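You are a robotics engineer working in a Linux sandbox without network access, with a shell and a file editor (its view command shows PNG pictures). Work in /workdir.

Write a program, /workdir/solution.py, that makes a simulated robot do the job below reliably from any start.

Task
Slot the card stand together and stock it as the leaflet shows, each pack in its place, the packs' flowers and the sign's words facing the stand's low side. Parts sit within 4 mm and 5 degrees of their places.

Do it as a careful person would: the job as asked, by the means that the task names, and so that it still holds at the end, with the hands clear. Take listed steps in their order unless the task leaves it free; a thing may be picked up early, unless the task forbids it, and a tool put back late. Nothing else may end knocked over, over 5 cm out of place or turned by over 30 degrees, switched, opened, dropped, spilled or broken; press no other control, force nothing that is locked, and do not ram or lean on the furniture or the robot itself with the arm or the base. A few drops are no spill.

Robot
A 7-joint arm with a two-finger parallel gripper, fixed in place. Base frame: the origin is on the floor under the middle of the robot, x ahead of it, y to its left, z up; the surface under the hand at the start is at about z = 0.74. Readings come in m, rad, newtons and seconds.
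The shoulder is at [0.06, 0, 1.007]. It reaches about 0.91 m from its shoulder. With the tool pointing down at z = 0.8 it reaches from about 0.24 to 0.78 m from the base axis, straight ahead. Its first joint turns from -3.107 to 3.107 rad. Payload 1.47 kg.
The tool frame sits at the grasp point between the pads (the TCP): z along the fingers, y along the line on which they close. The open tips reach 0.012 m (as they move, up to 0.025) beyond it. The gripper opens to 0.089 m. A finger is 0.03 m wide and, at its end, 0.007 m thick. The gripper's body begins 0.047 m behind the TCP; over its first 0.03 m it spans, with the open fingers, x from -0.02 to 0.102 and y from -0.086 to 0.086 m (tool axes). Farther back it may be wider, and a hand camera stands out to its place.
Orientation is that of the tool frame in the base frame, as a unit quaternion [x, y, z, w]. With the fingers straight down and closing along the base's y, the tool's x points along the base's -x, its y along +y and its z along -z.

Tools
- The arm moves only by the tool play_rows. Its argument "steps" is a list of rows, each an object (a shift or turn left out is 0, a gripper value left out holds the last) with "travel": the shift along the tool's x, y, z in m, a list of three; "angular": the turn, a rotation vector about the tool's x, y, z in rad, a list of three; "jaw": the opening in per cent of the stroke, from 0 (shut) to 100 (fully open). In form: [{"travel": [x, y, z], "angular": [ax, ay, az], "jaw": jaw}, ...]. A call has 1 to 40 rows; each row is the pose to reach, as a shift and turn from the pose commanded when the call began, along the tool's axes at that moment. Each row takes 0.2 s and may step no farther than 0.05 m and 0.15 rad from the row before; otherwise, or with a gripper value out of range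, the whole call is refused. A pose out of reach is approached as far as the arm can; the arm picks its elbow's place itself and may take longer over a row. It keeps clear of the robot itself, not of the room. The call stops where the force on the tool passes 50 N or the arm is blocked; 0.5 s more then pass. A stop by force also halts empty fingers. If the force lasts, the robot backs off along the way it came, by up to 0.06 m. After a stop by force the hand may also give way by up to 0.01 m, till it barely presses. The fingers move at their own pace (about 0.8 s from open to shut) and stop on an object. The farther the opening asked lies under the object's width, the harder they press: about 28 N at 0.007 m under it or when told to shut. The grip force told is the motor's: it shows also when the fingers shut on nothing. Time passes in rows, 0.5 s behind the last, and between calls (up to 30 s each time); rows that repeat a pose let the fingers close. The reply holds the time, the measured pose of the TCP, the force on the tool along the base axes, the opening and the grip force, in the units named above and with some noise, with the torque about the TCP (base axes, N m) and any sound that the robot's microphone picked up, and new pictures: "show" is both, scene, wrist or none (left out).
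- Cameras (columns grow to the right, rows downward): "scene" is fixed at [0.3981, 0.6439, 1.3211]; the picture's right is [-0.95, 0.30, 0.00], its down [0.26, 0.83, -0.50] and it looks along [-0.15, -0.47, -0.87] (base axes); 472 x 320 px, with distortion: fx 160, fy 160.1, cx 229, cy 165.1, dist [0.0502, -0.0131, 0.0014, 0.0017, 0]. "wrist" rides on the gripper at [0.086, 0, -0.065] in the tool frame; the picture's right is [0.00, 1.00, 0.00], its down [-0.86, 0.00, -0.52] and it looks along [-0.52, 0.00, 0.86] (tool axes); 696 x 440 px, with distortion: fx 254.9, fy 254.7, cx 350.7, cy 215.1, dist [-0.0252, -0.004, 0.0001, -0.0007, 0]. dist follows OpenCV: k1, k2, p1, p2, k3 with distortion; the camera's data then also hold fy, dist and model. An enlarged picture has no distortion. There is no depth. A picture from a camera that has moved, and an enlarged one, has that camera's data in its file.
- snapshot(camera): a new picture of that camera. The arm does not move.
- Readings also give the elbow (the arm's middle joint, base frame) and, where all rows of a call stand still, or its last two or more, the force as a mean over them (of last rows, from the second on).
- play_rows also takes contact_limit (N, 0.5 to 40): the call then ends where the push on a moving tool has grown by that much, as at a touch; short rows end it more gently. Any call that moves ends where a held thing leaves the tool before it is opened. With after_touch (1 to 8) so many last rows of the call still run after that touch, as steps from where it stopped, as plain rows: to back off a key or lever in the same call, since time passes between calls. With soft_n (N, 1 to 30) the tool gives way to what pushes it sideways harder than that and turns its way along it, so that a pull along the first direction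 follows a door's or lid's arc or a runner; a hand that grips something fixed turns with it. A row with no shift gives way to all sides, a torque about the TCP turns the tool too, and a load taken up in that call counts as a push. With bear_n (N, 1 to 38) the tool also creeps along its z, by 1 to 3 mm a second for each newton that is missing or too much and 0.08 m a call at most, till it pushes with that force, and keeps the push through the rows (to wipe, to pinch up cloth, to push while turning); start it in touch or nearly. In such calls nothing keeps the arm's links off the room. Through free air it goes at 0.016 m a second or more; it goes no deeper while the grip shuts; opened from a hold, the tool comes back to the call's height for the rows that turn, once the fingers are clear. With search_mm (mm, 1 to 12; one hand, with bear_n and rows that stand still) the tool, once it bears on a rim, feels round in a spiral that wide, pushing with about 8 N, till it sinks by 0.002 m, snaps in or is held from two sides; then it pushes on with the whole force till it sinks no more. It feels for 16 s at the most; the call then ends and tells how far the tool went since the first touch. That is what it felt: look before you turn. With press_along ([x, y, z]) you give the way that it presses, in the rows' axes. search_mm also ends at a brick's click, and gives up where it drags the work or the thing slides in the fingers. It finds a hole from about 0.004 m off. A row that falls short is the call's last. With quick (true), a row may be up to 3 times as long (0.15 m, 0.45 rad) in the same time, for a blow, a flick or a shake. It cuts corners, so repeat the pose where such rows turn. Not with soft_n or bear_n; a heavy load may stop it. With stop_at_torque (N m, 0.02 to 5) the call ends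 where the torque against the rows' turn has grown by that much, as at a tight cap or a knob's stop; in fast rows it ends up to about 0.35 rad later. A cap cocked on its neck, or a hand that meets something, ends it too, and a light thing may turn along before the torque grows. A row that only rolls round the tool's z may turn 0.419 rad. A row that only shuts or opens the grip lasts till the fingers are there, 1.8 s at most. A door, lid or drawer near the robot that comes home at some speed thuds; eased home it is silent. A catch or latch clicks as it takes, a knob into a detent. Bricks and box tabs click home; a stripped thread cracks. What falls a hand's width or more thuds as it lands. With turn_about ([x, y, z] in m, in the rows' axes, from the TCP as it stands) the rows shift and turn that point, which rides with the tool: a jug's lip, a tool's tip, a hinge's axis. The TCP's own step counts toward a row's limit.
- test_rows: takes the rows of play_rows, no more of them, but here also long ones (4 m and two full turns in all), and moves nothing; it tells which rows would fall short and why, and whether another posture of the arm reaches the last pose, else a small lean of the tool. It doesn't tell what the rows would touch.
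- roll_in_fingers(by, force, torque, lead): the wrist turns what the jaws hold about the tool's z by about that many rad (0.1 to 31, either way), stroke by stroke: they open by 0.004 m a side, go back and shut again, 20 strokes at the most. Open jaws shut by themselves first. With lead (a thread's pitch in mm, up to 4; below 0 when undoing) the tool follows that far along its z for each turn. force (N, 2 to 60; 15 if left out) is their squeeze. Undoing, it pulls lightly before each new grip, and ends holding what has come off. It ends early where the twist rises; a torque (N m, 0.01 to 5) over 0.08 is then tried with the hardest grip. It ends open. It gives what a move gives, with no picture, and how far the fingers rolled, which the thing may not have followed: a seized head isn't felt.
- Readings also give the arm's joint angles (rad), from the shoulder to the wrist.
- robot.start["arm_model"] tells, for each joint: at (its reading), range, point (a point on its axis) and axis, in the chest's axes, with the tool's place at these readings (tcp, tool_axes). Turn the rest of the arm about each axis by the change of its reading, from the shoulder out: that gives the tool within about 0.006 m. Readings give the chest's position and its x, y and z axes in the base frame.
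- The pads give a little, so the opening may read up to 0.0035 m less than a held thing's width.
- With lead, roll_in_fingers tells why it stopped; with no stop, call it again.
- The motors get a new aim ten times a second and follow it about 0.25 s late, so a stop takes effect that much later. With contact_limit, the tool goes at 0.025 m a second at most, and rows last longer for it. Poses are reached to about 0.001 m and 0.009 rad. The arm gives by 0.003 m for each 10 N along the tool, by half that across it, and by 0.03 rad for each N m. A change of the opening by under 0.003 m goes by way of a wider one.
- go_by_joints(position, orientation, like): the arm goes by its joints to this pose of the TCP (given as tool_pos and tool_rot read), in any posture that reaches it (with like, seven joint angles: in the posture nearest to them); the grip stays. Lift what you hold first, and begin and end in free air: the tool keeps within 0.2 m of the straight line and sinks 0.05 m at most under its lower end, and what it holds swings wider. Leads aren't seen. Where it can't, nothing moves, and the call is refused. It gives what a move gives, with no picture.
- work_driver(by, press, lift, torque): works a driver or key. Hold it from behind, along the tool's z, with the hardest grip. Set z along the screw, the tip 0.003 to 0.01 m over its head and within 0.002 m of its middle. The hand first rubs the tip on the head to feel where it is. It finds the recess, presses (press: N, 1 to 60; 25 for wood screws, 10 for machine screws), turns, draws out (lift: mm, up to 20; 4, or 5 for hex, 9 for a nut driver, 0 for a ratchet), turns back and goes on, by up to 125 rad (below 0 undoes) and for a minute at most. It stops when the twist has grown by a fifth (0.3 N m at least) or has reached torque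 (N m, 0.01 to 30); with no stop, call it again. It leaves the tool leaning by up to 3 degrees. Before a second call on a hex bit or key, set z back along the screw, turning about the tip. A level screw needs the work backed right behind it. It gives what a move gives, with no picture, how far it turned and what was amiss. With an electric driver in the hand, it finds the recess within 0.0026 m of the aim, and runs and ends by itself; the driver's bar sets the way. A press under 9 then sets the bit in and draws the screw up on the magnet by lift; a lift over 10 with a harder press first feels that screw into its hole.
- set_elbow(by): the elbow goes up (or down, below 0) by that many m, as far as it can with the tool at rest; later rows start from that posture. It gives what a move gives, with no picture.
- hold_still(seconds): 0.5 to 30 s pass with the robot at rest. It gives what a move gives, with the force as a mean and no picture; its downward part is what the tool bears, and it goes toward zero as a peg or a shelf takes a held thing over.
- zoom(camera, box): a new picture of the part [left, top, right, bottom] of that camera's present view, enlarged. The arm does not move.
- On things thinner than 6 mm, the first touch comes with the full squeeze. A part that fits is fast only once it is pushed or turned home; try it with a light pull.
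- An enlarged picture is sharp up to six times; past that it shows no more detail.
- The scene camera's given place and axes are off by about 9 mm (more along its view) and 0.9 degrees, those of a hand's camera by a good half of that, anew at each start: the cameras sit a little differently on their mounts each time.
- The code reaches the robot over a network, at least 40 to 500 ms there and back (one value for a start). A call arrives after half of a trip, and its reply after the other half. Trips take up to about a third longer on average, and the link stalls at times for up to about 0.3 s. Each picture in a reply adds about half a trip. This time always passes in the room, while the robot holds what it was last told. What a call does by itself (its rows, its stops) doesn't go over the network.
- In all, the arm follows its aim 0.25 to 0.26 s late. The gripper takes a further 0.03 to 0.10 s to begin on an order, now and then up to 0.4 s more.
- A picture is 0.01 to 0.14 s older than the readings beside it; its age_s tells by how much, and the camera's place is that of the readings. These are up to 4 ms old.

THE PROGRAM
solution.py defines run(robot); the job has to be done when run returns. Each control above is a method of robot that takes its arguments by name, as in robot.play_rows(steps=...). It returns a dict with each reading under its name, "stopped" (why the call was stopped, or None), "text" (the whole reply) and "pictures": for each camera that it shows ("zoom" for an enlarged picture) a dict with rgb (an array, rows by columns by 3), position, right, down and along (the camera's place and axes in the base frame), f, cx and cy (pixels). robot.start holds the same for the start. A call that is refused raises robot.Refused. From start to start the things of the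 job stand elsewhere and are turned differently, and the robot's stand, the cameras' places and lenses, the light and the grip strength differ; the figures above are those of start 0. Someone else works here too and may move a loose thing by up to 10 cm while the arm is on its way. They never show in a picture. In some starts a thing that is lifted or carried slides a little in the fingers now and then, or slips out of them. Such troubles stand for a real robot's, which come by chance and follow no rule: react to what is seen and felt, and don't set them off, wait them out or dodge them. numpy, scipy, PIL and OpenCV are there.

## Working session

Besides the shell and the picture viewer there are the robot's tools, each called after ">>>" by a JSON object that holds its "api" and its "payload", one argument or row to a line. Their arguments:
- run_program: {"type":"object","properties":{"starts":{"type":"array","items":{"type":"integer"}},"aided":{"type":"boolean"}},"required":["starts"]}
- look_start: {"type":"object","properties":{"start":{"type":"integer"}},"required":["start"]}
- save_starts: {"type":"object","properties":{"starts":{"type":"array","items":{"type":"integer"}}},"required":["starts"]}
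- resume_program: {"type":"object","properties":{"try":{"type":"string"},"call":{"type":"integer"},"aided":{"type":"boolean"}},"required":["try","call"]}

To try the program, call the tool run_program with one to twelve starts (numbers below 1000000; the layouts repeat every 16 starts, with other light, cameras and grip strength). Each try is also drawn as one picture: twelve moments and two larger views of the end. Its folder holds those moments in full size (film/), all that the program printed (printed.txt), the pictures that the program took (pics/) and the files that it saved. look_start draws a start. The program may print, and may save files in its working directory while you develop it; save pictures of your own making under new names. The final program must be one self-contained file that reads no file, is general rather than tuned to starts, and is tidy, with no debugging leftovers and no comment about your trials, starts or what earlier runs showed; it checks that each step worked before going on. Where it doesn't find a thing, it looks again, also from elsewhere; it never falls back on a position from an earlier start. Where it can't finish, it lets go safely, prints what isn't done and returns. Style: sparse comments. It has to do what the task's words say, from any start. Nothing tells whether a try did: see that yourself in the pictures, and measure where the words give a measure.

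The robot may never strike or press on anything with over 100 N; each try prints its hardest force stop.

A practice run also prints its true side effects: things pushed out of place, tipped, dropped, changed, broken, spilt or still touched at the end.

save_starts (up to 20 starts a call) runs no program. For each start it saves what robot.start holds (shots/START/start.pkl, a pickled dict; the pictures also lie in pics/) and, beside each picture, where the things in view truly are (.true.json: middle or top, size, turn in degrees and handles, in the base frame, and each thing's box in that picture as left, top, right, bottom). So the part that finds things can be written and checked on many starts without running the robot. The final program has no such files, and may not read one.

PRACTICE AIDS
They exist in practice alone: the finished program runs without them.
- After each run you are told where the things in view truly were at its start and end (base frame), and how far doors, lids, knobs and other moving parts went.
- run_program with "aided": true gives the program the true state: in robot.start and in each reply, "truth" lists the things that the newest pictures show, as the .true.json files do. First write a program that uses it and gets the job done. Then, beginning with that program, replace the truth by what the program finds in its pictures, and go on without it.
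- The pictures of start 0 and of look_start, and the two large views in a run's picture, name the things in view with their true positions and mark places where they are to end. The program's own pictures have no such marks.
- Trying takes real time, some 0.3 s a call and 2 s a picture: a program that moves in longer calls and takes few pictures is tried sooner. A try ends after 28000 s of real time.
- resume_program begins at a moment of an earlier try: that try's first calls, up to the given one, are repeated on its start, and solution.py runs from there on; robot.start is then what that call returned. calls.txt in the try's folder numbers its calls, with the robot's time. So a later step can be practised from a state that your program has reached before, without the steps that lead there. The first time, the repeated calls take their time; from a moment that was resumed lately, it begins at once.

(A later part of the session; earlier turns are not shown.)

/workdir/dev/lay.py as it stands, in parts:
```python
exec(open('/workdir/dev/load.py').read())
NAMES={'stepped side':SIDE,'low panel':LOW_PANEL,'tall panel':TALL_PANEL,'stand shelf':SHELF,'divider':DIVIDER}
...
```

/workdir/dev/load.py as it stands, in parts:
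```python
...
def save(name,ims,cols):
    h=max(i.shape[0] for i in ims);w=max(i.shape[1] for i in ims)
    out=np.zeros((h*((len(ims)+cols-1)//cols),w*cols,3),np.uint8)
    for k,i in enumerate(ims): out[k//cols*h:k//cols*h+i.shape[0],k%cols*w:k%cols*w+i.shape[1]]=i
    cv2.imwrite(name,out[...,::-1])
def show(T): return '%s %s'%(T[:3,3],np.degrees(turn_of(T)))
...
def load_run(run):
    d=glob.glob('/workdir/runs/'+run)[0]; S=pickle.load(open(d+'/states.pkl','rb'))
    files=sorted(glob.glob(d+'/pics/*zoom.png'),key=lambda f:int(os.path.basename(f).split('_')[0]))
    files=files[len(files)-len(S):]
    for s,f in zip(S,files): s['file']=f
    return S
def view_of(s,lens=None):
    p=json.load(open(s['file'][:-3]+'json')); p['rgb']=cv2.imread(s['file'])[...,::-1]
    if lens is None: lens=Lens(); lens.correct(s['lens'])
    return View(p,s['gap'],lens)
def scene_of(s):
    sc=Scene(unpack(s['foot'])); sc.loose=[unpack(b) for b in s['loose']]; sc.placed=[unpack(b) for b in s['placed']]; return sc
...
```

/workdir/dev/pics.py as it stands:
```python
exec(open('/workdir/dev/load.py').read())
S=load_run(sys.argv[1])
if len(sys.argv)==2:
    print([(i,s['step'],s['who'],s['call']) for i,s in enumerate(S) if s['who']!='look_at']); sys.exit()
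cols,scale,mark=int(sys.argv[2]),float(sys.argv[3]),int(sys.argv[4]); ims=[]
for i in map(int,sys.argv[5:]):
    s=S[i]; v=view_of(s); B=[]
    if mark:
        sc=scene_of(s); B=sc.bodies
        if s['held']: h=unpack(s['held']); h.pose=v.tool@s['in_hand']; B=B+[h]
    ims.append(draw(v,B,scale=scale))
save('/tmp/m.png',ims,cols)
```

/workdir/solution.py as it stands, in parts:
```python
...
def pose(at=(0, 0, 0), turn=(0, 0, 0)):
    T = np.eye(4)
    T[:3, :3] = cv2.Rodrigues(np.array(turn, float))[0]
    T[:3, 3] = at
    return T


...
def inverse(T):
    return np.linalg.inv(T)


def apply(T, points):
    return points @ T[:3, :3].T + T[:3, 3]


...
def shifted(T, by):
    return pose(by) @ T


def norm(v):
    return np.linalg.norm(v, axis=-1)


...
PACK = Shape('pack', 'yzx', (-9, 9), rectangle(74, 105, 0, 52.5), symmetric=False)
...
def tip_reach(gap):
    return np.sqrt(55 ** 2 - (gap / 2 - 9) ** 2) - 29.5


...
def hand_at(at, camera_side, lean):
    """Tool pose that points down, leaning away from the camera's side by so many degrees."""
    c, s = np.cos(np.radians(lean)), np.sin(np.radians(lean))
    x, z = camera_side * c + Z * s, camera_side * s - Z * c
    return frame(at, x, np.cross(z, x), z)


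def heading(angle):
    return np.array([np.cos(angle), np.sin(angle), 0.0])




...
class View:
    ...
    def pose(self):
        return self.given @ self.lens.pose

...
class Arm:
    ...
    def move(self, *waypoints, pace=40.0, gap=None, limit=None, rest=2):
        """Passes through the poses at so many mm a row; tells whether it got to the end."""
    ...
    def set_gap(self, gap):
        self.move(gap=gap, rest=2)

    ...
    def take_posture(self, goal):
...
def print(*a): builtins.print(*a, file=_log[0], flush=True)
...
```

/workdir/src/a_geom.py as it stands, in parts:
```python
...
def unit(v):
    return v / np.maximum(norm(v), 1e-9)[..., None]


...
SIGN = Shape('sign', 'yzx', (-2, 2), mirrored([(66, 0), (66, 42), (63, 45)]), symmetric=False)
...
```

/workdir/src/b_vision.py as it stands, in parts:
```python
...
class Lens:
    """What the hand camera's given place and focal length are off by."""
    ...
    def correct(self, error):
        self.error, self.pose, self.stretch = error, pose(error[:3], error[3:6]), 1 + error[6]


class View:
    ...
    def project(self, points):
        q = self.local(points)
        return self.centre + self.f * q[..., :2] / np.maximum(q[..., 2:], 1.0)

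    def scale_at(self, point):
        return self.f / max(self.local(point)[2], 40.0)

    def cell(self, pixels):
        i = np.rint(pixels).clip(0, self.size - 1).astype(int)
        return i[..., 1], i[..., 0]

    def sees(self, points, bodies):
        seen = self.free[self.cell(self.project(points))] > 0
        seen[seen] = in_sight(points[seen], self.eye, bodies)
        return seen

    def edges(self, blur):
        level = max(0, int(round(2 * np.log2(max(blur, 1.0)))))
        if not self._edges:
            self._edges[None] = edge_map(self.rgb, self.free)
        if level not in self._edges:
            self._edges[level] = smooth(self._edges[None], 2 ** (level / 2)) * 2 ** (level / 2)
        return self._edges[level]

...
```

```bash
cd /workdir && sed -n '/^lens/,/^front shelf/p' runs/012_start10/log.txt | grep -v '^faces' | cut -c1-150; python3 dev/pics.py 012_start10 | tail -c 1300
```

```text
lens [ -3.97   0.45  -9.64  -1.34   6.87 -10.75   2.03] [457.85 -80.54 750.97] [ 0.02 -0.07  0.27] [-12.65   0.54   0.02] [-0.02  0.07 -0.01] [157.62 
lens [-4.07 -0.03 -9.24 -2.96  6.06 -6.44  0.1 ] [457.88 -80.58 750.9 ] [-0.03 -0.06  0.01]
hues [ -83.86   54.12   35.87  -17.47   89.23 -154.63]
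lens [-3.95  0.29 -9.12 -2.14  5.77 -6.4  -0.42] [457.89 -80.58 751.  ] [0.   0.   0.01]
  pack purple 0.83 [   9.59 -271.82    0.86] [  -0.08    0.16 -179.89]
  pack yellow 0.84 [   9.84 -366.49    0.83] [ -0.16  -0.24 179.84]
  pack orange 0.84 [  64.11 -271.98    0.84] [  -0.6     0.07 -179.99]
  pack pink 0.82 [  66.59 -366.83    0.88] [   1.54    0.1  -179.91]
  pack green 0.8 [ 120.15 -272.64    0.76] [   0.1    -0.33 -179.79]
  pack blue 0.82 [ 120.01 -366.91    0.77] [   0.04    0.12 -179.67]
  tall panel  0.9 [124.32 279.82   1.74] [ 0.01 -0.21  0.02]
  tall panel  0.86 [ 87.18 279.78   1.75] [ 0.01 -0.14  0.01]
  tall panel  0.84 [ 50.25 279.77   1.65] [-0.01 -0.18  0.  ]
  side  0.8 [  68.   -152.12    1.55] [-0.01 -0.12 -0.05]
  side  0.78 [  67.9  -198.05    1.52] [ -0.12   0.01 179.85]
  shelf  0.95 [-40.06 279.84   6.12] [0.06 0.53 0.98]
  shelf  0.95 [-86.2  279.89   6.05] [  1.74  -0.09 177.94]
  shelf  0.94 [-132.28  279.88    5.94] [-0.01  1.25  1.03]
  low panel  0.86 [ 13.03 279.99   1.28] [-0.03 -0.02  0.  ]
  sign  0.7 [ -78.66 -339.72    0.89] [ 0.89 -0.14 -0.46]
  divider  0.85 [-130.85 -150.42    1.64] [   0.78   -0.74 -179.61]
  divider  0.82 [-131.26 -194.68    1.54] [ -0.09  -0.31 179.92]
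  divider  0.8 [-131.22 -240.39    1.37] [-0.47 -0.11 -0.58]
left side 81.4 [-0.855, 0.312, -0.014, 1.44, 0.058, 1.34, -0.885]
  look 0.93 [-0.1   0.16 -0.07] [-0.05  0.05 -0.01]
  gap 6.2 [ 0.3 -0.4  0.9] [-0.14 -0.24 -0.36] [ 0.3   0.07 -0.03]
    TRUE stepped side [-0.13 -0.48  0.16] 0
    TRUE SLIP stepped side [ -1.1   -0.21 -12.38] 10
  held 0.68 [ 0.1  -0.03 -0.13] [-0.52  0.02 -1.09] | slid 0.68 [ 6.25  0.05 -8.57] [-0.45 -5.51 -1.23]
  foot 0.96 [-0.21 -0.08 -0.25] [-0.   -0.04 -0.02]
    TRUE stepped side [-0.92 -1.37 -0.52] 10
  held 0.62 [ 0.15 -0.54 -0.16] [-0.41  0.05  0.26] | slid 0.64 [ 6.9  -0.31 -2.78] [-0.19 -3.78  0.53]
  foot 0.96 [-0.03  0.04  0.02] [-0.02 -0.03  0.02]
  down [ 3.37 -0.58  1.04] [-0.21 -0.19 -0.14] [ 3.  -0.3  7.4] None
  foot 0.93 [-0.52  0.2   0.11] [0.01 0.01 0.25]
  seated 0.32 [1.05 3.57 2.43] [ 0.15  0.76 -0.69]
right side 136.9 [-0.377, -0.436, -0.005, 2.585, 0.086, 0.836, -0.431]
  look 0.92 [-0.15 -0.43 -0.09] [-0.08 -0.04  0.07]
  gap 5.8 [ 0.  -0.9  1. ] [ 0.56  0.3  -0.14] [-0.14  0.19  0.16]
    TRUE stepped side [-0.68 -0.15  0.  ] 0
    TRUE stepped side [-0.7  -0.05  0.17] 0
  held 0.79 [-0.26  0.07  0.07] [ 0.07 -0.01 -0.05] | slid 0.84 [ 9.55  0.42 -3.03] [ 0.23 -5.11 -0.03]
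  foot 0.94 [ 0.02  0.27 -0.17] [-0.01  0.   -0.  ]
    TRUE stepped side [ 0.46  0.15 -0.39] 0
  held 0.76 [-0.16 -0.43  0.05] [-0.27  0.02 -0.03] | slid 0.71 [-7.47 -0.63  7.32] [-0.41  5.21 -0.05]
  foot 0.96 [-0.18 -0.11 -0.13] [ 0.   -0.01  0.02]
  down [ 0.07 -0.61  0.23] [ 0.05 -0.01  0.01] [-2.2  0.2  6.2] None
  foot 0.91 [ 0.08 -0.1   0.33] [ 0.01  0.01 -0.02]
  seated 0.9 [-0.34 -0.85 -0.22] [-0.33  0.   -0.43]
front shelf 183.6 [-0.403, -0.552, 0.286, 2.66, 0.227, 0.853, -0.284]
[(0, 'left side', 'find_foot', 3), (16, 'left side', 'pick', 49), (17, 'left side', 'pick', 53), (18, 'left side', 'close_up', 54), (19, 'left side', 'close_up', 57), (20, 'left side', 'align', 58), (21, 'left side', 'close_up', 61), (22, 'left side', 'align', 62), (24, 'right side', 'pick', 70), (25, 'right side', 'pick', 74), (26, 'right side', 'close_up', 75), (27, 'right side', 'close_up', 79), (28, 'right side', 'align', 80), (29, 'right side', 'close_up', 83), (30, 'right side', 'align', 84), (32, 'front shelf', 'pick', 91), (33, 'front shelf', 'pick', 95), (34, 'front shelf', 'close_up', 96), (35, 'front shelf', 'close_up', 99), (36, 'front shelf', 'align', 100), (37, 'front shelf', 'close_up', 103), (38, 'front shelf', 'align', 104), (39, 'front shelf', 'close_up', 107), (40, 'front shelf', 'align', 108), (41, 'front shelf', 'close_up', 111), (42, 'front shelf', 'align', 112), (43, 'front shelf', 'close_up', 115), (44, 'front shelf', 'align', 116), (45, 'front shelf', 'close_up', 119), (46, 'front shelf', 'align', 120), (47, 'front shelf', 'close_up', 123), (48, 'front shelf', 'align', 124)]
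```

```bash
cd /workdir && cat > dev/tail_stat.py <<'E'


np.set_printoptions(precision=1, suppress=True, linewidth=200)
def run(robot):
    log = open('log.txt', 'w')
    arm = Arm(robot)
    th = robot.start['truth']
    f = [t for t in th if 'low panel' in t['name']][0]
    c = np.array(f['centre']) * 1000; yaw = np.radians(f['yaw']) + np.pi / 2
    if heading(yaw) @ c < 0: yaw += np.pi
    foot = pose(c, yaw * Z) @ pose((-13, -280, -31.5))
    G = hand_at((0, 0, 58), -Y, 10) @ pose(-tip_reach(18) * Z)
    packs = [('purple', 10, -272), ('orange', 64, -272), ('yellow', 10, -367), ('green', 120, -272)]
    def true(name):
        r = robot.snapshot(camera='wrist')
        t = [t for t in r['truth'] if name in t['name']]
        return t[0] if t else None
    n = 0
    for name, x, y in packs:
        P = foot @ pose((x, y, 1))
        arm.move(shifted(arm.aim, max(0, 1000 - arm.aim[2, 3]) * Z))
        arm.take_posture(shifted(P @ G, 130 * Z))
        while n < 19:
            n += 1
            arm.move(shifted(P @ G, 0 * Z), gap=36, pace=20)
            arm.set_gap(0)
            t0 = arm.reply['clock']
            high = lambda x, y: foot @ pose((x, y, 135)) @ G
            ok = arm.move(shifted(arm.aim, 20 * Z), pace=5, rest=0)
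            ok = ok and arm.move(shifted(P @ G, 130 * Z), high(0, -130), high(0, 0), pace=36, rest=3)
            ok = ok and arm.move(foot @ pose((0, 0, 65)) @ G, pace=4)
            t = true(name)
            T = arm.pose @ inverse(G)
            off = t and apply(inverse(T), np.array(t['centre']) * 1000) - PACK.middle
            if not ok or t is None or norm(off) > 3:
                print(n, name, 'ok' if ok else 'DROP', round(arm.reply['clock'] - t0, 1), off, t and t['tilt'], arm.gap, file=log, flush=True)
            if not ok: break
            arm.move(foot @ pose((0, 0, 15)) @ G, pace=4, limit=3)
            arm.set_gap(36)
            t = true(name)
            if t is None or t['tilt'] > 3: print(n, 'fell', file=log); break
            P = pose(np.array(t['centre']) * 1000 - 52.5 * Z, yaw * Z)
        if n >= 19: break
    print('carries', n, file=log, flush=True)
E
cat src/[a-e]_*.py dev/tail_stat.py > solution.py; python3 -c "exec(open('solution.py').read())"
```

```text
(no output)
```

>>> {"api": "run_program", "payload": {
  "starts": [3,10,16,17,18,19,20,21],
  "aided": true
}}

```text
start 3: the program ran to its end; ended at 167 s after 90 calls; force stops 1, the hardest at 50 N; side effects: none; picture: runs/013_start3/film.png
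truly, at the start (base frame, m): stepped side middle [0.535, 0.349, 0.819], turned 45.0 degrees; stepped side middle [0.568, 0.316, 0.819], turned -135.0 degrees; low panel middle [0.191, 0.615, 0.782], turned -45.0 degrees; tall panel middle [0.217, 0.641, 0.797], turned -45.0 degrees; tall panel middle [0.243, 0.668, 0.797], turned -45.0 degrees; tall panel middle [0.269, 0.694, 0.797], turned -45.0 degrees; stand shelf middle [0.153, 0.578, 0.761], turned -44.0 degrees; divider middle [0.393, 0.209, 0.782], turned 45.0 degrees; stand shelf middle [0.121, 0.545, 0.761], turned -47.0 degrees; divider middle [0.425, 0.177, 0.782], turned 45.0 degrees; stand shelf middle [0.088, 0.513, 0.761], turned -44.0 degrees; divider middle [0.457, 0.146, 0.782], turned 45.0 degrees; pink card pack middle [0.685, 0.194, 0.804], turned -45.0 degrees; green card pack middle [0.657, 0.301, 0.804], turned -45.0 degrees; yellow card pack middle [0.646, 0.156, 0.804], turned -45.0 degrees; blue card pack middle [0.724, 0.233, 0.804], turned -45.0 degrees
truly, at the end (base frame, m): stepped side middle [0.535, 0.349, 0.819], turned 45.0 degrees; stepped side middle [0.568, 0.316, 0.819], turned -135.0 degrees; low panel middle [0.191, 0.615, 0.782], turned -45.0 degrees; tall panel middle [0.217, 0.641, 0.797], turned -45.0 degrees; tall panel middle [0.243, 0.668, 0.797], turned -45.0 degrees; tall panel middle [0.269, 0.694, 0.797], turned -45.0 degrees; stand shelf middle [0.154, 0.578, 0.761], turned -44.0 degrees; divider middle [0.393, 0.209, 0.782], turned 45.0 degrees; stand shelf middle [0.121, 0.545, 0.761], turned -47.0 degrees; divider middle [0.425, 0.178, 0.782], turned 45.0 degrees; stand shelf middle [0.088, 0.513, 0.761], turned -44.0 degrees; divider middle [0.457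, 0.146, 0.782], turned 45.0 degrees; pink card pack middle [0.685, 0.194, 0.804], turned -45.0 degrees; green card pack middle [0.708, 0.353, 0.767], turned -45.0 degrees; yellow card pack middle [0.337, 0.364, 0.776], turned -45.0 degrees; blue card pack middle [0.724, 0.233, 0.804], turned -45.0 degrees

start 10: the program ran to its end; ended at 165 s after 76 calls; force stops 5, the hardest at 54 N; side effects: none; picture: runs/013_start10/film.png
truly, at the start (base frame, m): stepped side middle [0.525, -0.232, 0.819], turned 0.0 degrees; stepped side middle [0.525, -0.278, 0.819], turned 180.0 degrees; low panel middle [0.47, 0.2, 0.782], turned -90.0 degrees; tall panel middle [0.507, 0.2, 0.797], turned -90.0 degrees; tall panel middle [0.544, 0.2, 0.797], turned -90.0 degrees; tall panel middle [0.581, 0.2, 0.797], turned -90.0 degrees; stand shelf middle [0.417, 0.2, 0.761], turned -89.0 degrees; divider middle [0.326, -0.23, 0.782], turned 0.0 degrees; stand shelf middle [0.371, 0.2, 0.761], turned -92.0 degrees; divider middle [0.326, -0.275, 0.782], turned 0.0 degrees; stand shelf middle [0.325, 0.2, 0.761], turned -89.0 degrees; divider middle [0.326, -0.32, 0.782], turned 0.0 degrees; pink card pack middle [0.522, -0.447, 0.804], turned -90.0 degrees; green card pack middle [0.577, -0.352, 0.804], turned -90.0 degrees; yellow card pack middle [0.467, -0.447, 0.804], turned -90.0 degrees; blue card pack middle [0.577, -0.447, 0.804], turned -90.0 degrees
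truly, at the end (base frame, m): stepped side middle [0.525, -0.23, 0.819], turned 0.0 degrees; stepped side middle [0.524, -0.276, 0.819], turned 180.0 degrees; low panel middle [0.47, 0.202, 0.782], turned -90.0 degrees; tall panel middle [0.507, 0.202, 0.797], turned -90.0 degrees; tall panel middle [0.544, 0.202, 0.797], turned -90.0 degrees; stand shelf middle [0.417, 0.202, 0.761], turned -89.0 degrees; divider middle [0.326, -0.228, 0.782], turned 0.0 degrees; stand shelf middle [0.371, 0.202, 0.761], turned -92.0 degrees; divider middle [0.326, -0.273, 0.782], turned 0.0 degrees; stand shelf middle [0.325, 0.202, 0.761], turned -89.0 degrees; divider middle [0.326, -0.318, 0.782], turned 0.0 degrees; pink card pack middle [0.522, -0.445, 0.804], turned -90.0 degrees; green card pack middle [0.431, -0.062, 0.776], turned -88.0 degrees; yellow card pack middle [0.642, -0.086, 0.768], turned -90.0 degrees; blue card pack middle [0.577, -0.445, 0.804], turned -90.0 degrees; purple card pack middle [0.466, -0.349, 0.804], turned -90.0 degrees

start 16: the program ran to its end; ended at 67 s after 35 calls; force stops 0; side effects: none; picture: runs/013_start16/film.png
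truly, at the start (base frame, m): stepped side middle [0.571, 0.313, 0.819], turned 45.0 degrees; stepped side middle [0.603, 0.281, 0.819], turned -135.0 degrees; low panel middle [0.226, 0.58, 0.782], turned -45.0 degrees; tall panel middle [0.252, 0.606, 0.797], turned -45.0 degrees; tall panel middle [0.279, 0.632, 0.797], turned -45.0 degrees; tall panel middle [0.305, 0.658, 0.797], turned -45.0 degrees; stand shelf middle [0.189, 0.542, 0.761], turned -44.0 degrees; divider middle [0.429, 0.174, 0.782], turned 45.0 degrees; stand shelf middle [0.156, 0.51, 0.761], turned -47.0 degrees; divider middle [0.46, 0.142, 0.782], turned 45.0 degrees; stand shelf middle [0.124, 0.477, 0.761], turned -44.0 degrees; divider middle [0.492, 0.11, 0.782], turned 45.0 degrees; pink card pack middle [0.721, 0.159, 0.804], turned -45.0 degrees; green card pack middle [0.692, 0.265, 0.804], turned -45.0 degrees; yellow card pack middle [0.682, 0.12, 0.804], turned -45.0 degrees; blue card pack middle [0.759, 0.198, 0.804], turned -45.0 degrees
truly, at the end (base frame, m): stepped side middle [0.518, 0.342, 0.82], turned 45.0 degrees; stepped side middle [0.55, 0.309, 0.82], turned -135.0 degrees; low panel middle [0.177, 0.609, 0.782], turned -45.0 degrees; tall panel middle [0.204, 0.635, 0.797], turned -45.0 degrees; tall panel middle [0.23, 0.661, 0.797], turned -45.0 degrees; tall panel middle [0.256, 0.687, 0.797], turned -45.0 degrees; stand shelf middle [0.14, 0.572, 0.761], turned -44.0 degrees; divider middle [0.376, 0.202, 0.782], turned 45.0 degrees; stand shelf middle [0.107, 0.54, 0.761], turned -47.0 degrees; divider middle [0.405, 0.173, 0.782], turned 45.0 degrees; stand shelf middle [0.074, 0.507, 0.761], turned -44.0 degrees; divider middle [0.437, 0.141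, 0.782], turned 45.0 degrees; pink card pack middle [0.668, 0.186, 0.804], turned -45.0 degrees; green card pack middle [0.607, 0.312, 0.814], turned -58.0 degrees; yellow card pack middle [0.628, 0.147, 0.804], turned -45.0 degrees; blue card pack middle [0.412, 0.269, 0.771], turned -76.0 degrees

start 17: the program ran to its end; ended at 453 s after 177 calls; force stops 1, the hardest at 51 N; side effects: card stand yellow is still touched; picture: runs/013_start17/film.png
truly, at the start (base frame, m): stepped side middle [0.571, 0.313, 0.819], turned 45.0 degrees; stepped side middle [0.603, 0.281, 0.819], turned -135.0 degrees; low panel middle [0.226, 0.58, 0.782], turned -45.0 degrees; tall panel middle [0.252, 0.606, 0.797], turned -45.0 degrees; tall panel middle [0.279, 0.632, 0.797], turned -45.0 degrees; tall panel middle [0.305, 0.658, 0.797], turned -45.0 degrees; stand shelf middle [0.189, 0.542, 0.761], turned -44.0 degrees; divider middle [0.429, 0.174, 0.782], turned 45.0 degrees; stand shelf middle [0.156, 0.51, 0.761], turned -47.0 degrees; divider middle [0.46, 0.142, 0.782], turned 45.0 degrees; stand shelf middle [0.124, 0.477, 0.761], turned -44.0 degrees; divider middle [0.492, 0.11, 0.782], turned 45.0 degrees; pink card pack middle [0.721, 0.159, 0.804], turned -45.0 degrees; green card pack middle [0.692, 0.265, 0.804], turned -45.0 degrees; yellow card pack middle [0.682, 0.12, 0.804], turned -45.0 degrees; blue card pack middle [0.759, 0.198, 0.804], turned -45.0 degrees
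truly, at the end (base frame, m): stepped side middle [0.571, 0.313, 0.819], turned 45.0 degrees; stepped side middle [0.603, 0.281, 0.819], turned -135.0 degrees; low panel middle [0.226, 0.58, 0.782], turned -45.0 degrees; tall panel middle [0.252, 0.606, 0.797], turned -45.0 degrees; tall panel middle [0.279, 0.632, 0.797], turned -45.0 degrees; tall panel middle [0.305, 0.659, 0.797], turned -45.0 degrees; stand shelf middle [0.189, 0.543, 0.761], turned -44.0 degrees; divider middle [0.428, 0.174, 0.782], turned 45.0 degrees; stand shelf middle [0.156, 0.51, 0.761], turned -47.0 degrees; divider middle [0.46, 0.142, 0.782], turned 45.0 degrees; stand shelf middle [0.124, 0.478, 0.761], turned -44.0 degrees; divider middle [0.492, 0.11, 0.782], turned 45.0 degrees; pink card pack middle [0.721, 0.159, 0.804], turned -45.0 degrees; green card pack middle [0.692, 0.265, 0.804], turned -45.0 degrees; yellow card pack middle [0.41, 0.372, 0.821], turned -45.0 degrees; blue card pack middle [0.759, 0.198, 0.804], turned -45.0 degrees

start 18: the program ran to its end; ended at 389 s after 177 calls; force stops 0; side effects: none; picture: runs/013_start18/film.png
truly, at the start (base frame, m): stepped side middle [0.571, 0.313, 0.819], turned 45.0 degrees; stepped side middle [0.603, 0.281, 0.819], turned -135.0 degrees; low panel middle [0.226, 0.58, 0.782], turned -45.0 degrees; tall panel middle [0.252, 0.606, 0.797], turned -45.0 degrees; tall panel middle [0.279, 0.632, 0.797], turned -45.0 degrees; tall panel middle [0.305, 0.658, 0.797], turned -45.0 degrees; stand shelf middle [0.189, 0.542, 0.761], turned -44.0 degrees; divider middle [0.429, 0.174, 0.782], turned 45.0 degrees; stand shelf middle [0.156, 0.51, 0.761], turned -47.0 degrees; divider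 middle [0.46, 0.142, 0.782], turned 45.0 degrees; stand shelf middle [0.124, 0.477, 0.761], turned -44.0 degrees; divider middle [0.492, 0.11, 0.782], turned 45.0 degrees; pink card pack middle [0.721, 0.159, 0.804], turned -45.0 degrees; green card pack middle [0.692, 0.265, 0.804], turned -45.0 degrees; yellow card pack middle [0.682, 0.12, 0.804], turned -45.0 degrees; blue card pack middle [0.759, 0.198, 0.804], turned -45.0 degrees
truly, at the end (base frame, m): stepped side middle [0.571, 0.313, 0.819], turned 45.0 degrees; stepped side middle [0.603, 0.281, 0.819], turned -135.0 degrees; low panel middle [0.226, 0.58, 0.782], turned -45.0 degrees; tall panel middle [0.252, 0.606, 0.797], turned -45.0 degrees; tall panel middle [0.278, 0.632, 0.797], turned -45.0 degrees; tall panel middle [0.305, 0.659, 0.797], turned -45.0 degrees; stand shelf middle [0.189, 0.543, 0.761], turned -44.0 degrees; divider middle [0.428, 0.174, 0.782], turned 45.0 degrees; stand shelf middle [0.156, 0.51, 0.761], turned -47.0 degrees; divider middle [0.46, 0.142, 0.782], turned 45.0 degrees; stand shelf middle [0.124, 0.478, 0.761], turned -44.0 degrees; divider middle [0.492, 0.11, 0.782], turned 45.0 degrees; pink card pack middle [0.72, 0.159, 0.804], turned -45.0 degrees; green card pack middle [0.692, 0.265, 0.804], turned -45.0 degrees; yellow card pack middle [0.414, 0.373, 0.819], turned -45.0 degrees; blue card pack middle [0.759, 0.198, 0.804], turned -45.0 degrees

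start 19: the program ran to its end; ended at 494 s after 174 calls; force stops 1, the hardest at 54 N; side effects: card stand yellow is still touched; card stand purple is still touched; picture: runs/013_start19/film.png
truly, at the start (base frame, m): stepped side middle [0.535, 0.349, 0.819], turned 45.0 degrees; stepped side middle [0.568, 0.316, 0.819], turned -135.0 degrees; low panel middle [0.191, 0.615, 0.782], turned -45.0 degrees; tall panel middle [0.217, 0.641, 0.797], turned -45.0 degrees; tall panel middle [0.243, 0.668, 0.797], turned -45.0 degrees; tall panel middle [0.269, 0.694, 0.797], turned -45.0 degrees; stand shelf middle [0.153, 0.578, 0.761], turned -44.0 degrees; divider middle [0.393, 0.209, 0.782], turned 45.0 degrees; stand shelf middle [0.121, 0.545, 0.761], turned -47.0 degrees; divider middle [0.425, 0.177, 0.782], turned 45.0 degrees; stand shelf middle [0.088, 0.513, 0.761], turned -44.0 degrees; divider middle [0.457, 0.146, 0.782], turned 45.0 degrees; pink card pack middle [0.685, 0.194, 0.804], turned -45.0 degrees; green card pack middle [0.657, 0.301, 0.804], turned -45.0 degrees; yellow card pack middle [0.646, 0.156, 0.804], turned -45.0 degrees; blue card pack middle [0.724, 0.233, 0.804], turned -45.0 degrees
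truly, at the end (base frame, m): stepped side middle [0.535, 0.349, 0.819], turned 45.0 degrees; stepped side middle [0.567, 0.316, 0.819], turned -135.0 degrees; low panel middle [0.191, 0.616, 0.782], turned -45.0 degrees; tall panel middle [0.217, 0.642, 0.797], turned -45.0 degrees; tall panel middle [0.243, 0.668, 0.797], turned -45.0 degrees; tall panel middle [0.269, 0.694, 0.797], turned -45.0 degrees; stand shelf middle [0.153, 0.578, 0.761], turned -44.0 degrees; divider middle [0.393, 0.21, 0.782], turned 45.0 degrees; stand shelf middle [0.121, 0.546, 0.761], turned -47.0 degrees; stand shelf middle [0.088, 0.513, 0.761], turned -44.0 degrees; divider middle [0.457, 0.146, 0.782], turned 45.0 degrees; pink card pack middle [0.685, 0.195, 0.804], turned -45.0 degrees; green card pack middle [0.657, 0.301, 0.804], turned -45.0 degrees; yellow card pack middle [0.377, 0.406, 0.82], turned -45.0 degrees; blue card pack middle [0.724, 0.234, 0.804], turned -45.0 degrees; purple card pack middle [0.385, 0.437, 0.819], turned -44.0 degrees

start 20: the program ran to its end; ended at 467 s after 177 calls; force stops 2, the hardest at 55 N; side effects: card stand yellow is still touched; card stand purple is still touched; picture: runs/013_start20/film.png
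truly, at the start (base frame, m): stepped side middle [0.606, 0.207, 0.819], turned 45.0 degrees; stepped side middle [0.639, 0.175, 0.819], turned -135.0 degrees; low panel middle [0.262, 0.474, 0.782], turned -45.0 degrees; tall panel middle [0.288, 0.5, 0.797], turned -45.0 degrees; tall panel middle [0.314, 0.526, 0.797], turned -45.0 degrees; tall panel middle [0.34, 0.552, 0.797], turned -45.0 degrees; stand shelf middle [0.224, 0.436, 0.761], turned -44.0 degrees; divider middle [0.464, 0.068, 0.782], turned 45.0 degrees; stand shelf middle [0.192, 0.404, 0.761], turned -47.0 degrees; divider middle [0.496, 0.036, 0.782], turned 45.0 degrees; stand shelf middle [0.159, 0.371, 0.761], turned -44.0 degrees; divider middle [0.528, 0.004, 0.782], turned 45.0 degrees; pink card pack middle [0.756, 0.053, 0.804], turned -45.0 degrees; green card pack middle [0.728, 0.159, 0.804], turned -45.0 degrees; yellow card pack middle [0.717, 0.014, 0.804], turned -45.0 degrees; blue card pack middle [0.795, 0.092, 0.804], turned -45.0 degrees
truly, at the end (base frame, m): stepped side middle [0.606, 0.207, 0.819], turned 45.0 degrees; stepped side middle [0.639, 0.174, 0.819], turned -135.0 degrees; low panel middle [0.262, 0.474, 0.782], turned -45.0 degrees; tall panel middle [0.288, 0.5, 0.797], turned -45.0 degrees; tall panel middle [0.314, 0.526, 0.797], turned -45.0 degrees; tall panel middle [0.34, 0.552, 0.797], turned -45.0 degrees; stand shelf middle [0.224, 0.436, 0.761], turned -44.0 degrees; divider middle [0.464, 0.068, 0.782], turned 45.0 degrees; stand shelf middle [0.192, 0.404, 0.761], turned -47.0 degrees; stand shelf middle [0.159, 0.371, 0.761], turned -44.0 degrees; divider middle [0.527, 0.004, 0.782], turned 45.0 degrees; pink card pack middle [0.756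, 0.053, 0.804], turned -45.0 degrees; green card pack middle [0.728, 0.159, 0.804], turned -45.0 degrees; yellow card pack middle [0.446, 0.267, 0.82], turned -45.0 degrees; blue card pack middle [0.795, 0.092, 0.804], turned -45.0 degrees; purple card pack middle [0.455, 0.302, 0.819], turned -43.0 degrees

start 21: the program ran to its end; ended at 343 s after 173 calls; force stops 5, the hardest at 54 N; side effects: card stand yellow is still touched; picture: runs/013_start21/film.png
truly, at the start (base frame, m): stepped side middle [0.571, 0.243, 0.819], turned 45.0 degrees; stepped side middle [0.603, 0.21, 0.819], turned -135.0 degrees; low panel middle [0.226, 0.509, 0.782], turned -45.0 degrees; tall panel middle [0.252, 0.535, 0.797], turned -45.0 degrees; tall panel middle [0.279, 0.561, 0.797], turned -45.0 degrees; tall panel middle [0.305, 0.588, 0.797], turned -45.0 degrees; stand shelf middle [0.189, 0.472, 0.761], turned -44.0 degrees; divider middle [0.429, 0.103, 0.782], turned 45.0 degrees; stand shelf middle [0.156, 0.439, 0.761], turned -47.0 degrees; divider middle [0.46, 0.071, 0.782], turned 45.0 degrees; stand shelf middle [0.124, 0.407, 0.761], turned -44.0 degrees; divider middle [0.492, 0.04, 0.782], turned 45.0 degrees; pink card pack middle [0.721, 0.088, 0.804], turned -45.0 degrees; green card pack middle [0.692, 0.194, 0.804], turned -45.0 degrees; yellow card pack middle [0.682, 0.049, 0.804], turned -45.0 degrees; blue card pack middle [0.759, 0.127, 0.804], turned -45.0 degrees
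truly, at the end (base frame, m): stepped side middle [0.571, 0.243, 0.819], turned 45.0 degrees; stepped side middle [0.604, 0.211, 0.819], turned -134.0 degrees; low panel middle [0.226, 0.509, 0.782], turned -45.0 degrees; tall panel middle [0.253, 0.535, 0.797], turned -45.0 degrees; tall panel middle [0.279, 0.562, 0.797], turned -45.0 degrees; tall panel middle [0.305, 0.588, 0.797], turned -45.0 degrees; stand shelf middle [0.189, 0.472, 0.761], turned -44.0 degrees; divider middle [0.429, 0.103, 0.782], turned 45.0 degrees; stand shelf middle [0.156, 0.439, 0.761], turned -47.0 degrees; divider middle [0.46, 0.072, 0.782], turned 45.0 degrees; stand shelf middle [0.124, 0.407, 0.761], turned -44.0 degrees; divider middle [0.492, 0.04, 0.782], turned 45.0 degrees; pink card pack middle [0.721, 0.088, 0.804], turned -45.0 degrees; green card pack middle [0.419, 0.299, 0.819], turned -47.0 degrees; yellow card pack middle [0.443, 0.309, 0.82], turned -46.0 degrees; blue card pack middle [0.76, 0.127, 0.804], turned -45.0 degrees
```

```bash
cd /workdir && for s in 3 10 16 17 18 19 20 21; do echo "== $s"; cat runs/013_start$s/log.txt; done
```

```text
== 3
1 purple ok 9.9 None None 17.7
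1 fell
2 orange DROP 4.1 None None 0.0
3 yellow ok 10.5 [ 1.1  0.5 21.2] 1 17.5
4 yellow ok 10.1 [ 1.5 -0.3 21.8] 0 18.2
5 yellow ok 10.0 [ 1.6  0.2 21.6] 1 18.2
6 yellow ok 10.1 [ 1.1 -0.4 22.1] 1 18.0
7 yellow ok 10.1 [ 1.5 -0.3 21. ] 1 17.8
8 yellow ok 10.0 [ 1.7 -0.3 22. ] 3 18.0
9 yellow ok 10.1 [ 1.8 -0.4  3.3] 0 17.4
9 fell
10 green DROP 3.0 [  71.5    1.5 -140.8] 110 0.3
carries 10
== 10
1 purple DROP 4.7 None None 0.0
2 orange ok 10.7 None None 17.5
2 fell
3 yellow ok 11.1 [ 0.1  1.1 22.4] 1 17.9
4 yellow ok 10.7 [-0.4  0.3 22.3] 1 18.0
5 yellow ok 10.7 [ 0.4 -0.7 21.8] 1 17.5
6 yellow ok 10.7 [-0.2  0.6 22.1] 2 18.0
7 yellow ok 10.7 [-0.2 -1.7 22.2] 4 18.3
7 fell
8 green ok 11.0 [-0.2  2.6 22.4] 3 18.0
8 fell
carries 8
== 16
1 purple ok 9.7 None None 17.4
1 fell
2 orange ok 9.9 None None 17.9
2 fell
3 yellow DROP 1.5 [-11.3  57.  -12.5] 8 0.0
4 green DROP 5.0 [  91.9 -148.7 -122. ] 51 0.1
carries 4
== 17
1 purple ok 9.7 None None 17.6
1 fell
2 orange ok 9.8 None None 17.5
2 fell
3 yellow ok 10.3 [-1.3 -0.6 21.2] 1 17.5
4 yellow ok 9.9 [-1.  -0.7 21.4] 2 17.5
5 yellow ok 9.8 [-0.6  1.5  4.3] 0 17.8
6 yellow ok 9.7 [-4.6  1.6 -7.5] 2 42.6
7 yellow ok 9.7 [-5.2  2.1 -7.2] 1 43.0
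8 yellow ok 9.7 [-5.1  2.  -8.1] 1 42.9
9 yellow ok 9.7 [-4.8  1.8 -8.1] 1 42.7
10 yellow ok 9.6 [-5.2  1.7 -7.9] 1 43.4
11 yellow ok 9.7 [-4.7  2.2 -7.3] 1 43.1
12 yellow ok 9.6 [-5.5  2.  -7.5] 2 43.3
13 yellow ok 9.7 [-4.5  1.9 -8. ] 1 43.0
14 yellow ok 9.7 [-5.2  1.8 -7.3] 2 43.0
15 yellow ok 9.7 [-4.7  1.4 -7.8] 2 42.8
16 yellow ok 9.7 [-5.   2.4 -7.7] 1 42.8
17 yellow ok 9.7 [-5.2  1.7 -7.9] 2 42.8
18 yellow ok 9.7 [-5.   2.1 -7.3] 1 42.8
19 yellow ok 9.7 [-5.   2.2 -7.6] 1 42.8
carries 19
== 18
1 purple ok 10.5 None None 17.6
1 fell
2 orange ok 10.7 None None 18.0
2 fell
3 yellow ok 11.0 [-0.2  0.  22. ] 1 18.1
4 yellow ok 10.7 [ 0.   0.3 22. ] 1 17.6
5 yellow ok 10.6 [-1.1 -0.6 21.6] 2 17.6
6 yellow ok 10.6 [-0.2 -0.   4.4] 5 17.4
carries 19
== 19
1 purple ok 10.9 None None 17.6
1 fell
2 orange DROP 10.9 None None 17.6
3 yellow ok 11.5 [ 0.9 -0.  22. ] 1 17.9
4 yellow ok 11.1 [ 1.4 -0.9 22.1] 1 18.1
5 yellow ok 11.1 [ 1.1 -1.4 21.7] 1 17.6
6 yellow ok 11.1 [ 1.5 -1.2 21.6] 1 17.6
7 yellow ok 11.3 [ 0.9 -1.1 21.7] 3 17.9
9 yellow ok 10.0 [ -0.7  -2.3 -37.6] 2 17.8
10 yellow ok 10.9 [-2.9  1.9 -5.6] 2 43.6
11 yellow ok 10.9 [-3.5  1.8 -5. ] 2 43.6
12 yellow ok 11.0 [-3.3  1.5 -5.5] 1 43.6
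13 yellow ok 11.0 [-3.5  1.2 -5.3] 1 43.6
14 yellow ok 11.0 [-3.7  1.8 -5.3] 1 43.4
15 yellow ok 10.9 [-2.8  2.2 -6. ] 1 43.4
16 yellow ok 11.0 [-2.5  1.5 -8.2] 2 42.8
17 yellow ok 11.0 [-2.9  1.1 -8.4] 1 42.8
18 yellow ok 11.0 [-2.8  1.4 -8.5] 1 42.8
19 yellow ok 10.9 [-3.6  0.8 -7.9] 2 42.8
carries 19
== 20
1 purple ok 10.3 None None 17.6
1 fell
2 orange ok 10.5 None None 18.0
2 fell
3 yellow ok 10.9 [ 0.7 -0.9 21.5] 1 18.0
4 yellow ok 10.4 [ 0.9  1.3 21.8] 0 18.3
5 yellow ok 10.5 [ 0.6 -0.3 21.3] 1 18.2
6 yellow ok 10.5 [ 0.7  1.  21.1] 2 18.1
7 yellow ok 10.5 [ 0.5  0.3 20.9] 3 18.0
8 yellow ok 10.5 [0.6 0.1 4.6] 0 17.6
9 yellow ok 10.2 [-3.2  3.8 -5.7] 1 43.3
10 yellow ok 10.3 [-3.5  4.  -5.8] 1 43.3
11 yellow ok 10.3 [-3.6  4.2 -5.5] 1 43.3
12 yellow ok 10.4 [-3.4  4.3 -5.2] 1 43.3
13 yellow ok 10.4 [-3.9  4.  -6. ] 1 43.3
14 yellow ok 10.3 [-3.4  4.  -5.4] 1 43.3
15 yellow ok 10.3 [-3.2  4.  -5.9] 1 43.3
16 yellow ok 10.3 [-3.5  3.8 -5.1] 1 43.3
17 yellow ok 10.1 [-3.7  4.1 -5.5] 1 43.5
18 yellow ok 10.2 [-3.4  4.  -5.4] 1 43.5
19 yellow ok 10.3 [-4.1  3.8 -5.5] 1 43.5
carries 19
== 21
1 purple ok 10.0 None None 17.6
1 fell
2 orange DROP 10.1 None None 17.4
3 yellow ok 10.6 [ 0.2  0.8 22.4] 0 18.2
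4 yellow ok 10.1 [ 0.3 -0.5 22.7] 0 18.1
5 yellow ok 10.2 [ 0.4 -1.1 22.9] 1 17.9
6 yellow ok 10.1 [ 0.2 -0.7 21.8] 2 18.1
7 yellow ok 10.2 [ 0.5 -0.  22.6] 3 18.1
8 yellow ok 10.2 [0.2 0.2 6.6] 0 17.5
9 yellow ok 9.0 [ -5.1   1.3 -37.2] 5 18.3
10 yellow DROP 9.6 [ -3.9 -14.3 -54.3] 1 29.9
11 green ok 10.3 [ 0.6 -0.9 22.9] 1 17.8
12 green ok 10.1 [ 0.2 -1.5 22.6] 1 17.6
13 green ok 10.1 [ 0.8 -1.5 22.9] 1 17.9
14 green ok 10.1 [ 0.6 -1.3 22.7] 1 18.0
15 green ok 10.2 [ 0.7 -0.  22. ] 1 18.0
16 green ok 10.2 [ 0.7 -0.2 22.1] 1 17.9
17 green ok 10.1 [ 0.2 -0.7 21.6] 1 18.0
18 green ok 10.2 [-0.2 -1.3 22.6] 3 17.8
19 green ok 10.2 [ 0.3 -0.3 16.7] 3 17.4
carries 19
```

View /workdir/runs/013_start16/film.png

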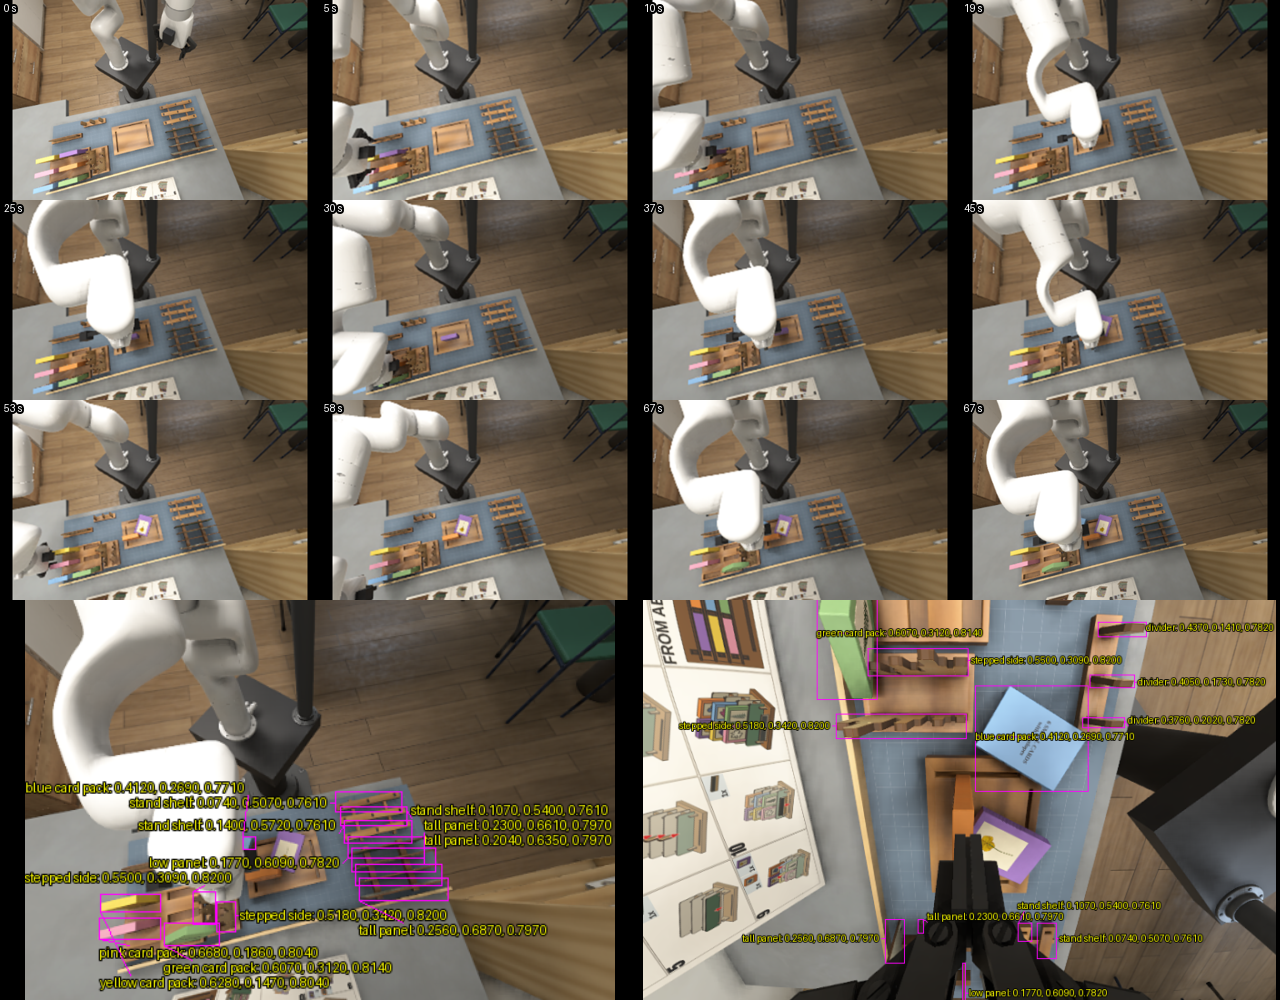

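```bash
cd /workdir && python3 - <<'E'
exec(open('/workdir/dev/load.py').read())
S=load_run('012_start0')
lens=Lens(); lens.correct(S[-1]['lens'])
print([(i,s['step']) for i,s in enumerate(S) if s['who']=='look_at'][-14:])
foot=S[20]['foot'][1]
V=[view_of(s,lens) for s in S[6:16]]
k=1.6
xs,ys=np.meshgrid(np.arange(190,-200,-1/k),np.arange(440,-440,-1/k),indexing='ij')
P=apply(foot,np.stack([xs,ys,xs*0+13],-1))
out=np.zeros(P.shape,np.uint8); best=np.full(xs.shape,1e9)
for v in V:
    px=v.project(P); ok=v.free[v.cell(px)]>0; d=np.where(ok,norm((P-v.eye)[...,:2]),1e9)
    im=cv2.remap(v.rgb,px.astype(np.float32),None,cv2.INTER_CUBIC).clip(0,255)
    out[d<best]=im[d<best]; best=np.minimum(d,best)
for y in range(-400,401,50):
    cv2.putText(out,str(y),(int((440-y)*k)-12,20),0,.4,(255,0,0)); out[25:35,int((440-y)*k)]=(255,0,0)
for x in range(-150,151,50):
    cv2.putText(out,str(x),(0,int((190-x)*k)),0,.4,(255,0,0)); out[int((190-x)*k),30:40]=(255,0,0)
cv2.imwrite('/tmp/m.png',out[...,::-1])
E
```

```text
[(14, 'left side'), (15, 'left side'), (23, 'left side'), (31, 'right side'), (39, 'front shelf'), (47, 'middle shelf'), (55, 'back shelf'), (63, 'front tall panel'), (73, 'middle tall panel'), (81, 'back tall panel'), (91, 'low panel'), (99, 'front divider'), (107, 'middle divider'), (117, 'back divider')]
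```

View /tmp/m.png

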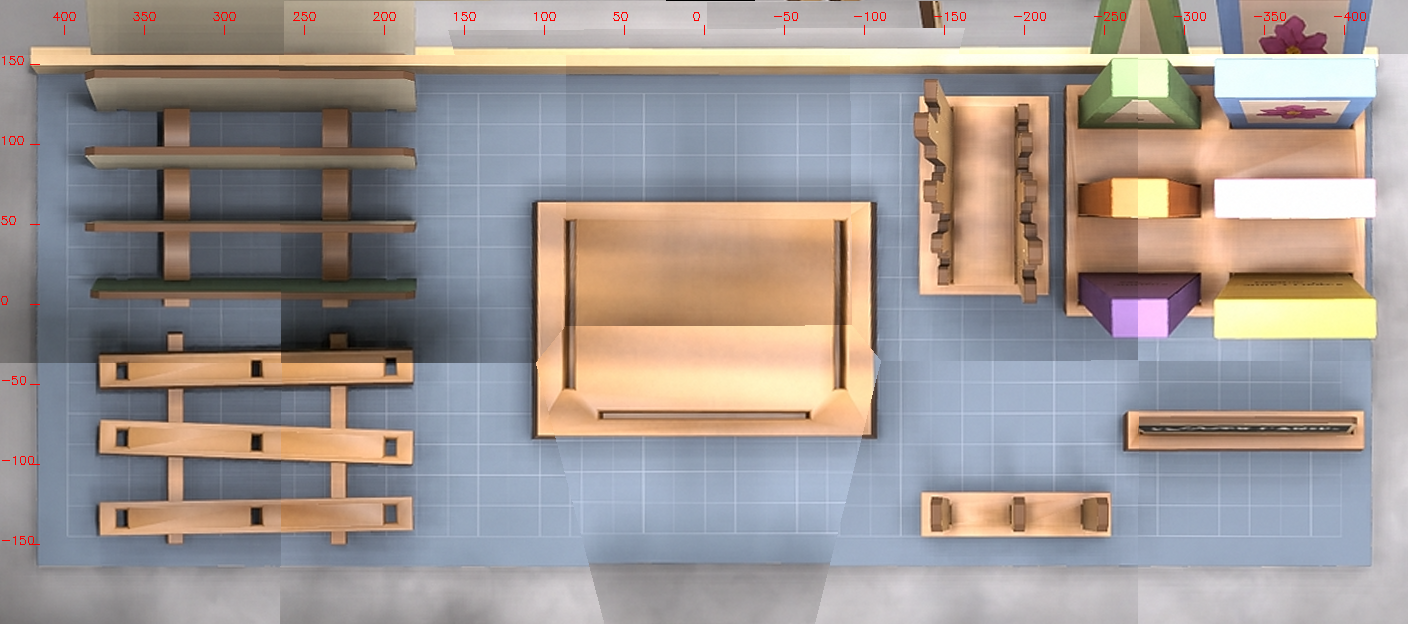

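```bash
cd /workdir && python3 - <<'E'
exec(open('/workdir/dev/load.py').read())
S=load_run('012_start0')
lens=Lens(); lens.correct(S[-1]['lens'])
sc=scene_of(S[16]); foot=sc.foot.pose
V=[view_of(s,lens) for s in S[2:17]]
def line(a,b,d,name):
    a,b,d=map(np.array,(a,b,d)); best=[]
    for h in np.arange(2,40,.5):
      for o in np.arange(-8,8,.5):
        P=apply(foot,a+np.linspace(0,1,15)[:,None]*(b-a)+o*d+h*Z); s=0;n=0
        for v in V:
            if h==2 and o==-8: v.ok=v.sees(apply(foot,a+np.linspace(0,1,15)[:,None]*(b-a)+13*Z),sc.bodies)
            px=v.project(P); t=unit(px[-1]-px[0]); e=v.edges(1)[v.cell(px)]
            s+=((e[:,0]*(t[1]**2-t[0]**2)-e[:,1]*2*t[0]*t[1])*v.ok).sum(); n+=v.ok.sum()
        best.append((round(s/n,2),h,*(a+o*d)[:2]))
    best.sort(reverse=True); print(name,np.array(best[:1]),np.array([b for b in best if abs(b[1]-best[0][1])>3][:1]))
line((10,-135,0),(125,-135,0),Y,'side'); line((6,-140,0),(6,-210,0),X,'side')
line((0,-226,0),(130,-226,0),Y,'pack'); line((-7,-230,0),(-7,-400,0),X,'pack')
line((-117,-140,0),(-117,-250,0),X,'div'); line((-145,-140,0),(-145,-250,0),X,'div')
line((-66,-270,0),(-66,-400,0),X,'sign'); line((-91,-270,0),(-91,-400,0),X,'sign')
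line((20,222,0),(120,222,0),Y,'panel'); line((20,238,0),(120,238,0),Y,'panel')
line((148,-100,0),(148,100,0),X,'rail'); line((158,-100,0),(158,100,0),X,'rail')
print(show(inverse(foot)@S[16]['mat'][0]),S[16]['mat'][1])
E
```

```text
side [[   0.81   18.5    10.   -135.  ]] [[   0.64    2.     10.   -133.  ]]
side [[   0.79   18.5     6.5  -140.  ]] [[   0.71   15.      7.   -140.  ]]
pack [[   0.81   15.      0.   -226.  ]] [[   0.62   19.      0.   -224.  ]]
pack [[   0.79    4.5    -9.   -230.  ]] [[   0.78   15.     -7.5  -230.  ]]
div [[   0.83    9.5  -117.5  -140.  ]] [[   0.75   13.   -116.5  -140.  ]]
div [[   0.73   11.5  -145.   -140.  ]] [[   0.66    8.   -145.5  -140.  ]]
sign [[   0.84   12.    -66.5  -270.  ]] [[   0.79    3.5   -65.   -270.  ]]
sign [[   0.81   13.5   -90.5  -270.  ]] [[   0.8   10.   -90.  -270. ]]
panel [[  0.61  18.    20.   222.  ]] [[  0.34  14.5   20.   223.  ]]
panel [[  0.63  18.    20.   238.  ]] [[  0.36  14.5   20.   238.  ]]
rail [[   0.83   19.    147.5  -100.  ]] [[   0.73    2.    145.5  -100.  ]]
rail [[   0.82   21.5   153.5  -100.  ]] [[   0.81   18.    156.   -100.  ]]
[-19.87  -4.64   0.18] [0.   0.   0.08] [166.26 427.66]
```

```bash
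cd /workdir && python3 - <<'E'
exec(open('/workdir/dev/load.py').read())
print(cv2.__version__, hasattr(cv2,'createLineSegmentDetector'))
S=load_run('012_start0')
lens=Lens(); lens.correct(S[-1]['lens'])
ims=[]
sc0=scene_of(S[16])
V=[(view_of(s,lens),scene_of(s) if i>15 else sc0) for i,s in enumerate(S) if i>1 and s['who']!='close_up']
for b in sc0.loose:
    if b.shape in (PACK,SIGN):
        w,h=b.shape.size[1:]; 
        for side in (1,-1):
            ys,zs=np.meshgrid(np.arange(-w/2,w/2,.5)*side,np.arange(h,0,-.5))
            P=apply(b.pose,np.stack([ys*0+side*b.shape.size[0]/2,ys,zs],-1))
            def q(vs):
                v,sc=vs; p=P[::15,::15].reshape(-1,3)
                return v.sees(p,[o for o in sc.bodies if norm(o.middle-b.middle)>5]).mean()**2*(unit(v.eye-b.middle)@b.pose[:3,0]*side)*v.scale_at(b.middle)
            v=max(V,key=q)[0]
            ims.append(cv2.remap(v.rgb,v.project(P).astype(np.float32),None,cv2.INTER_CUBIC).clip(0,255).astype(np.uint8)[:,:148])
save('/tmp/m.png',ims,8)
E
```

```text
4.12.0 True
```

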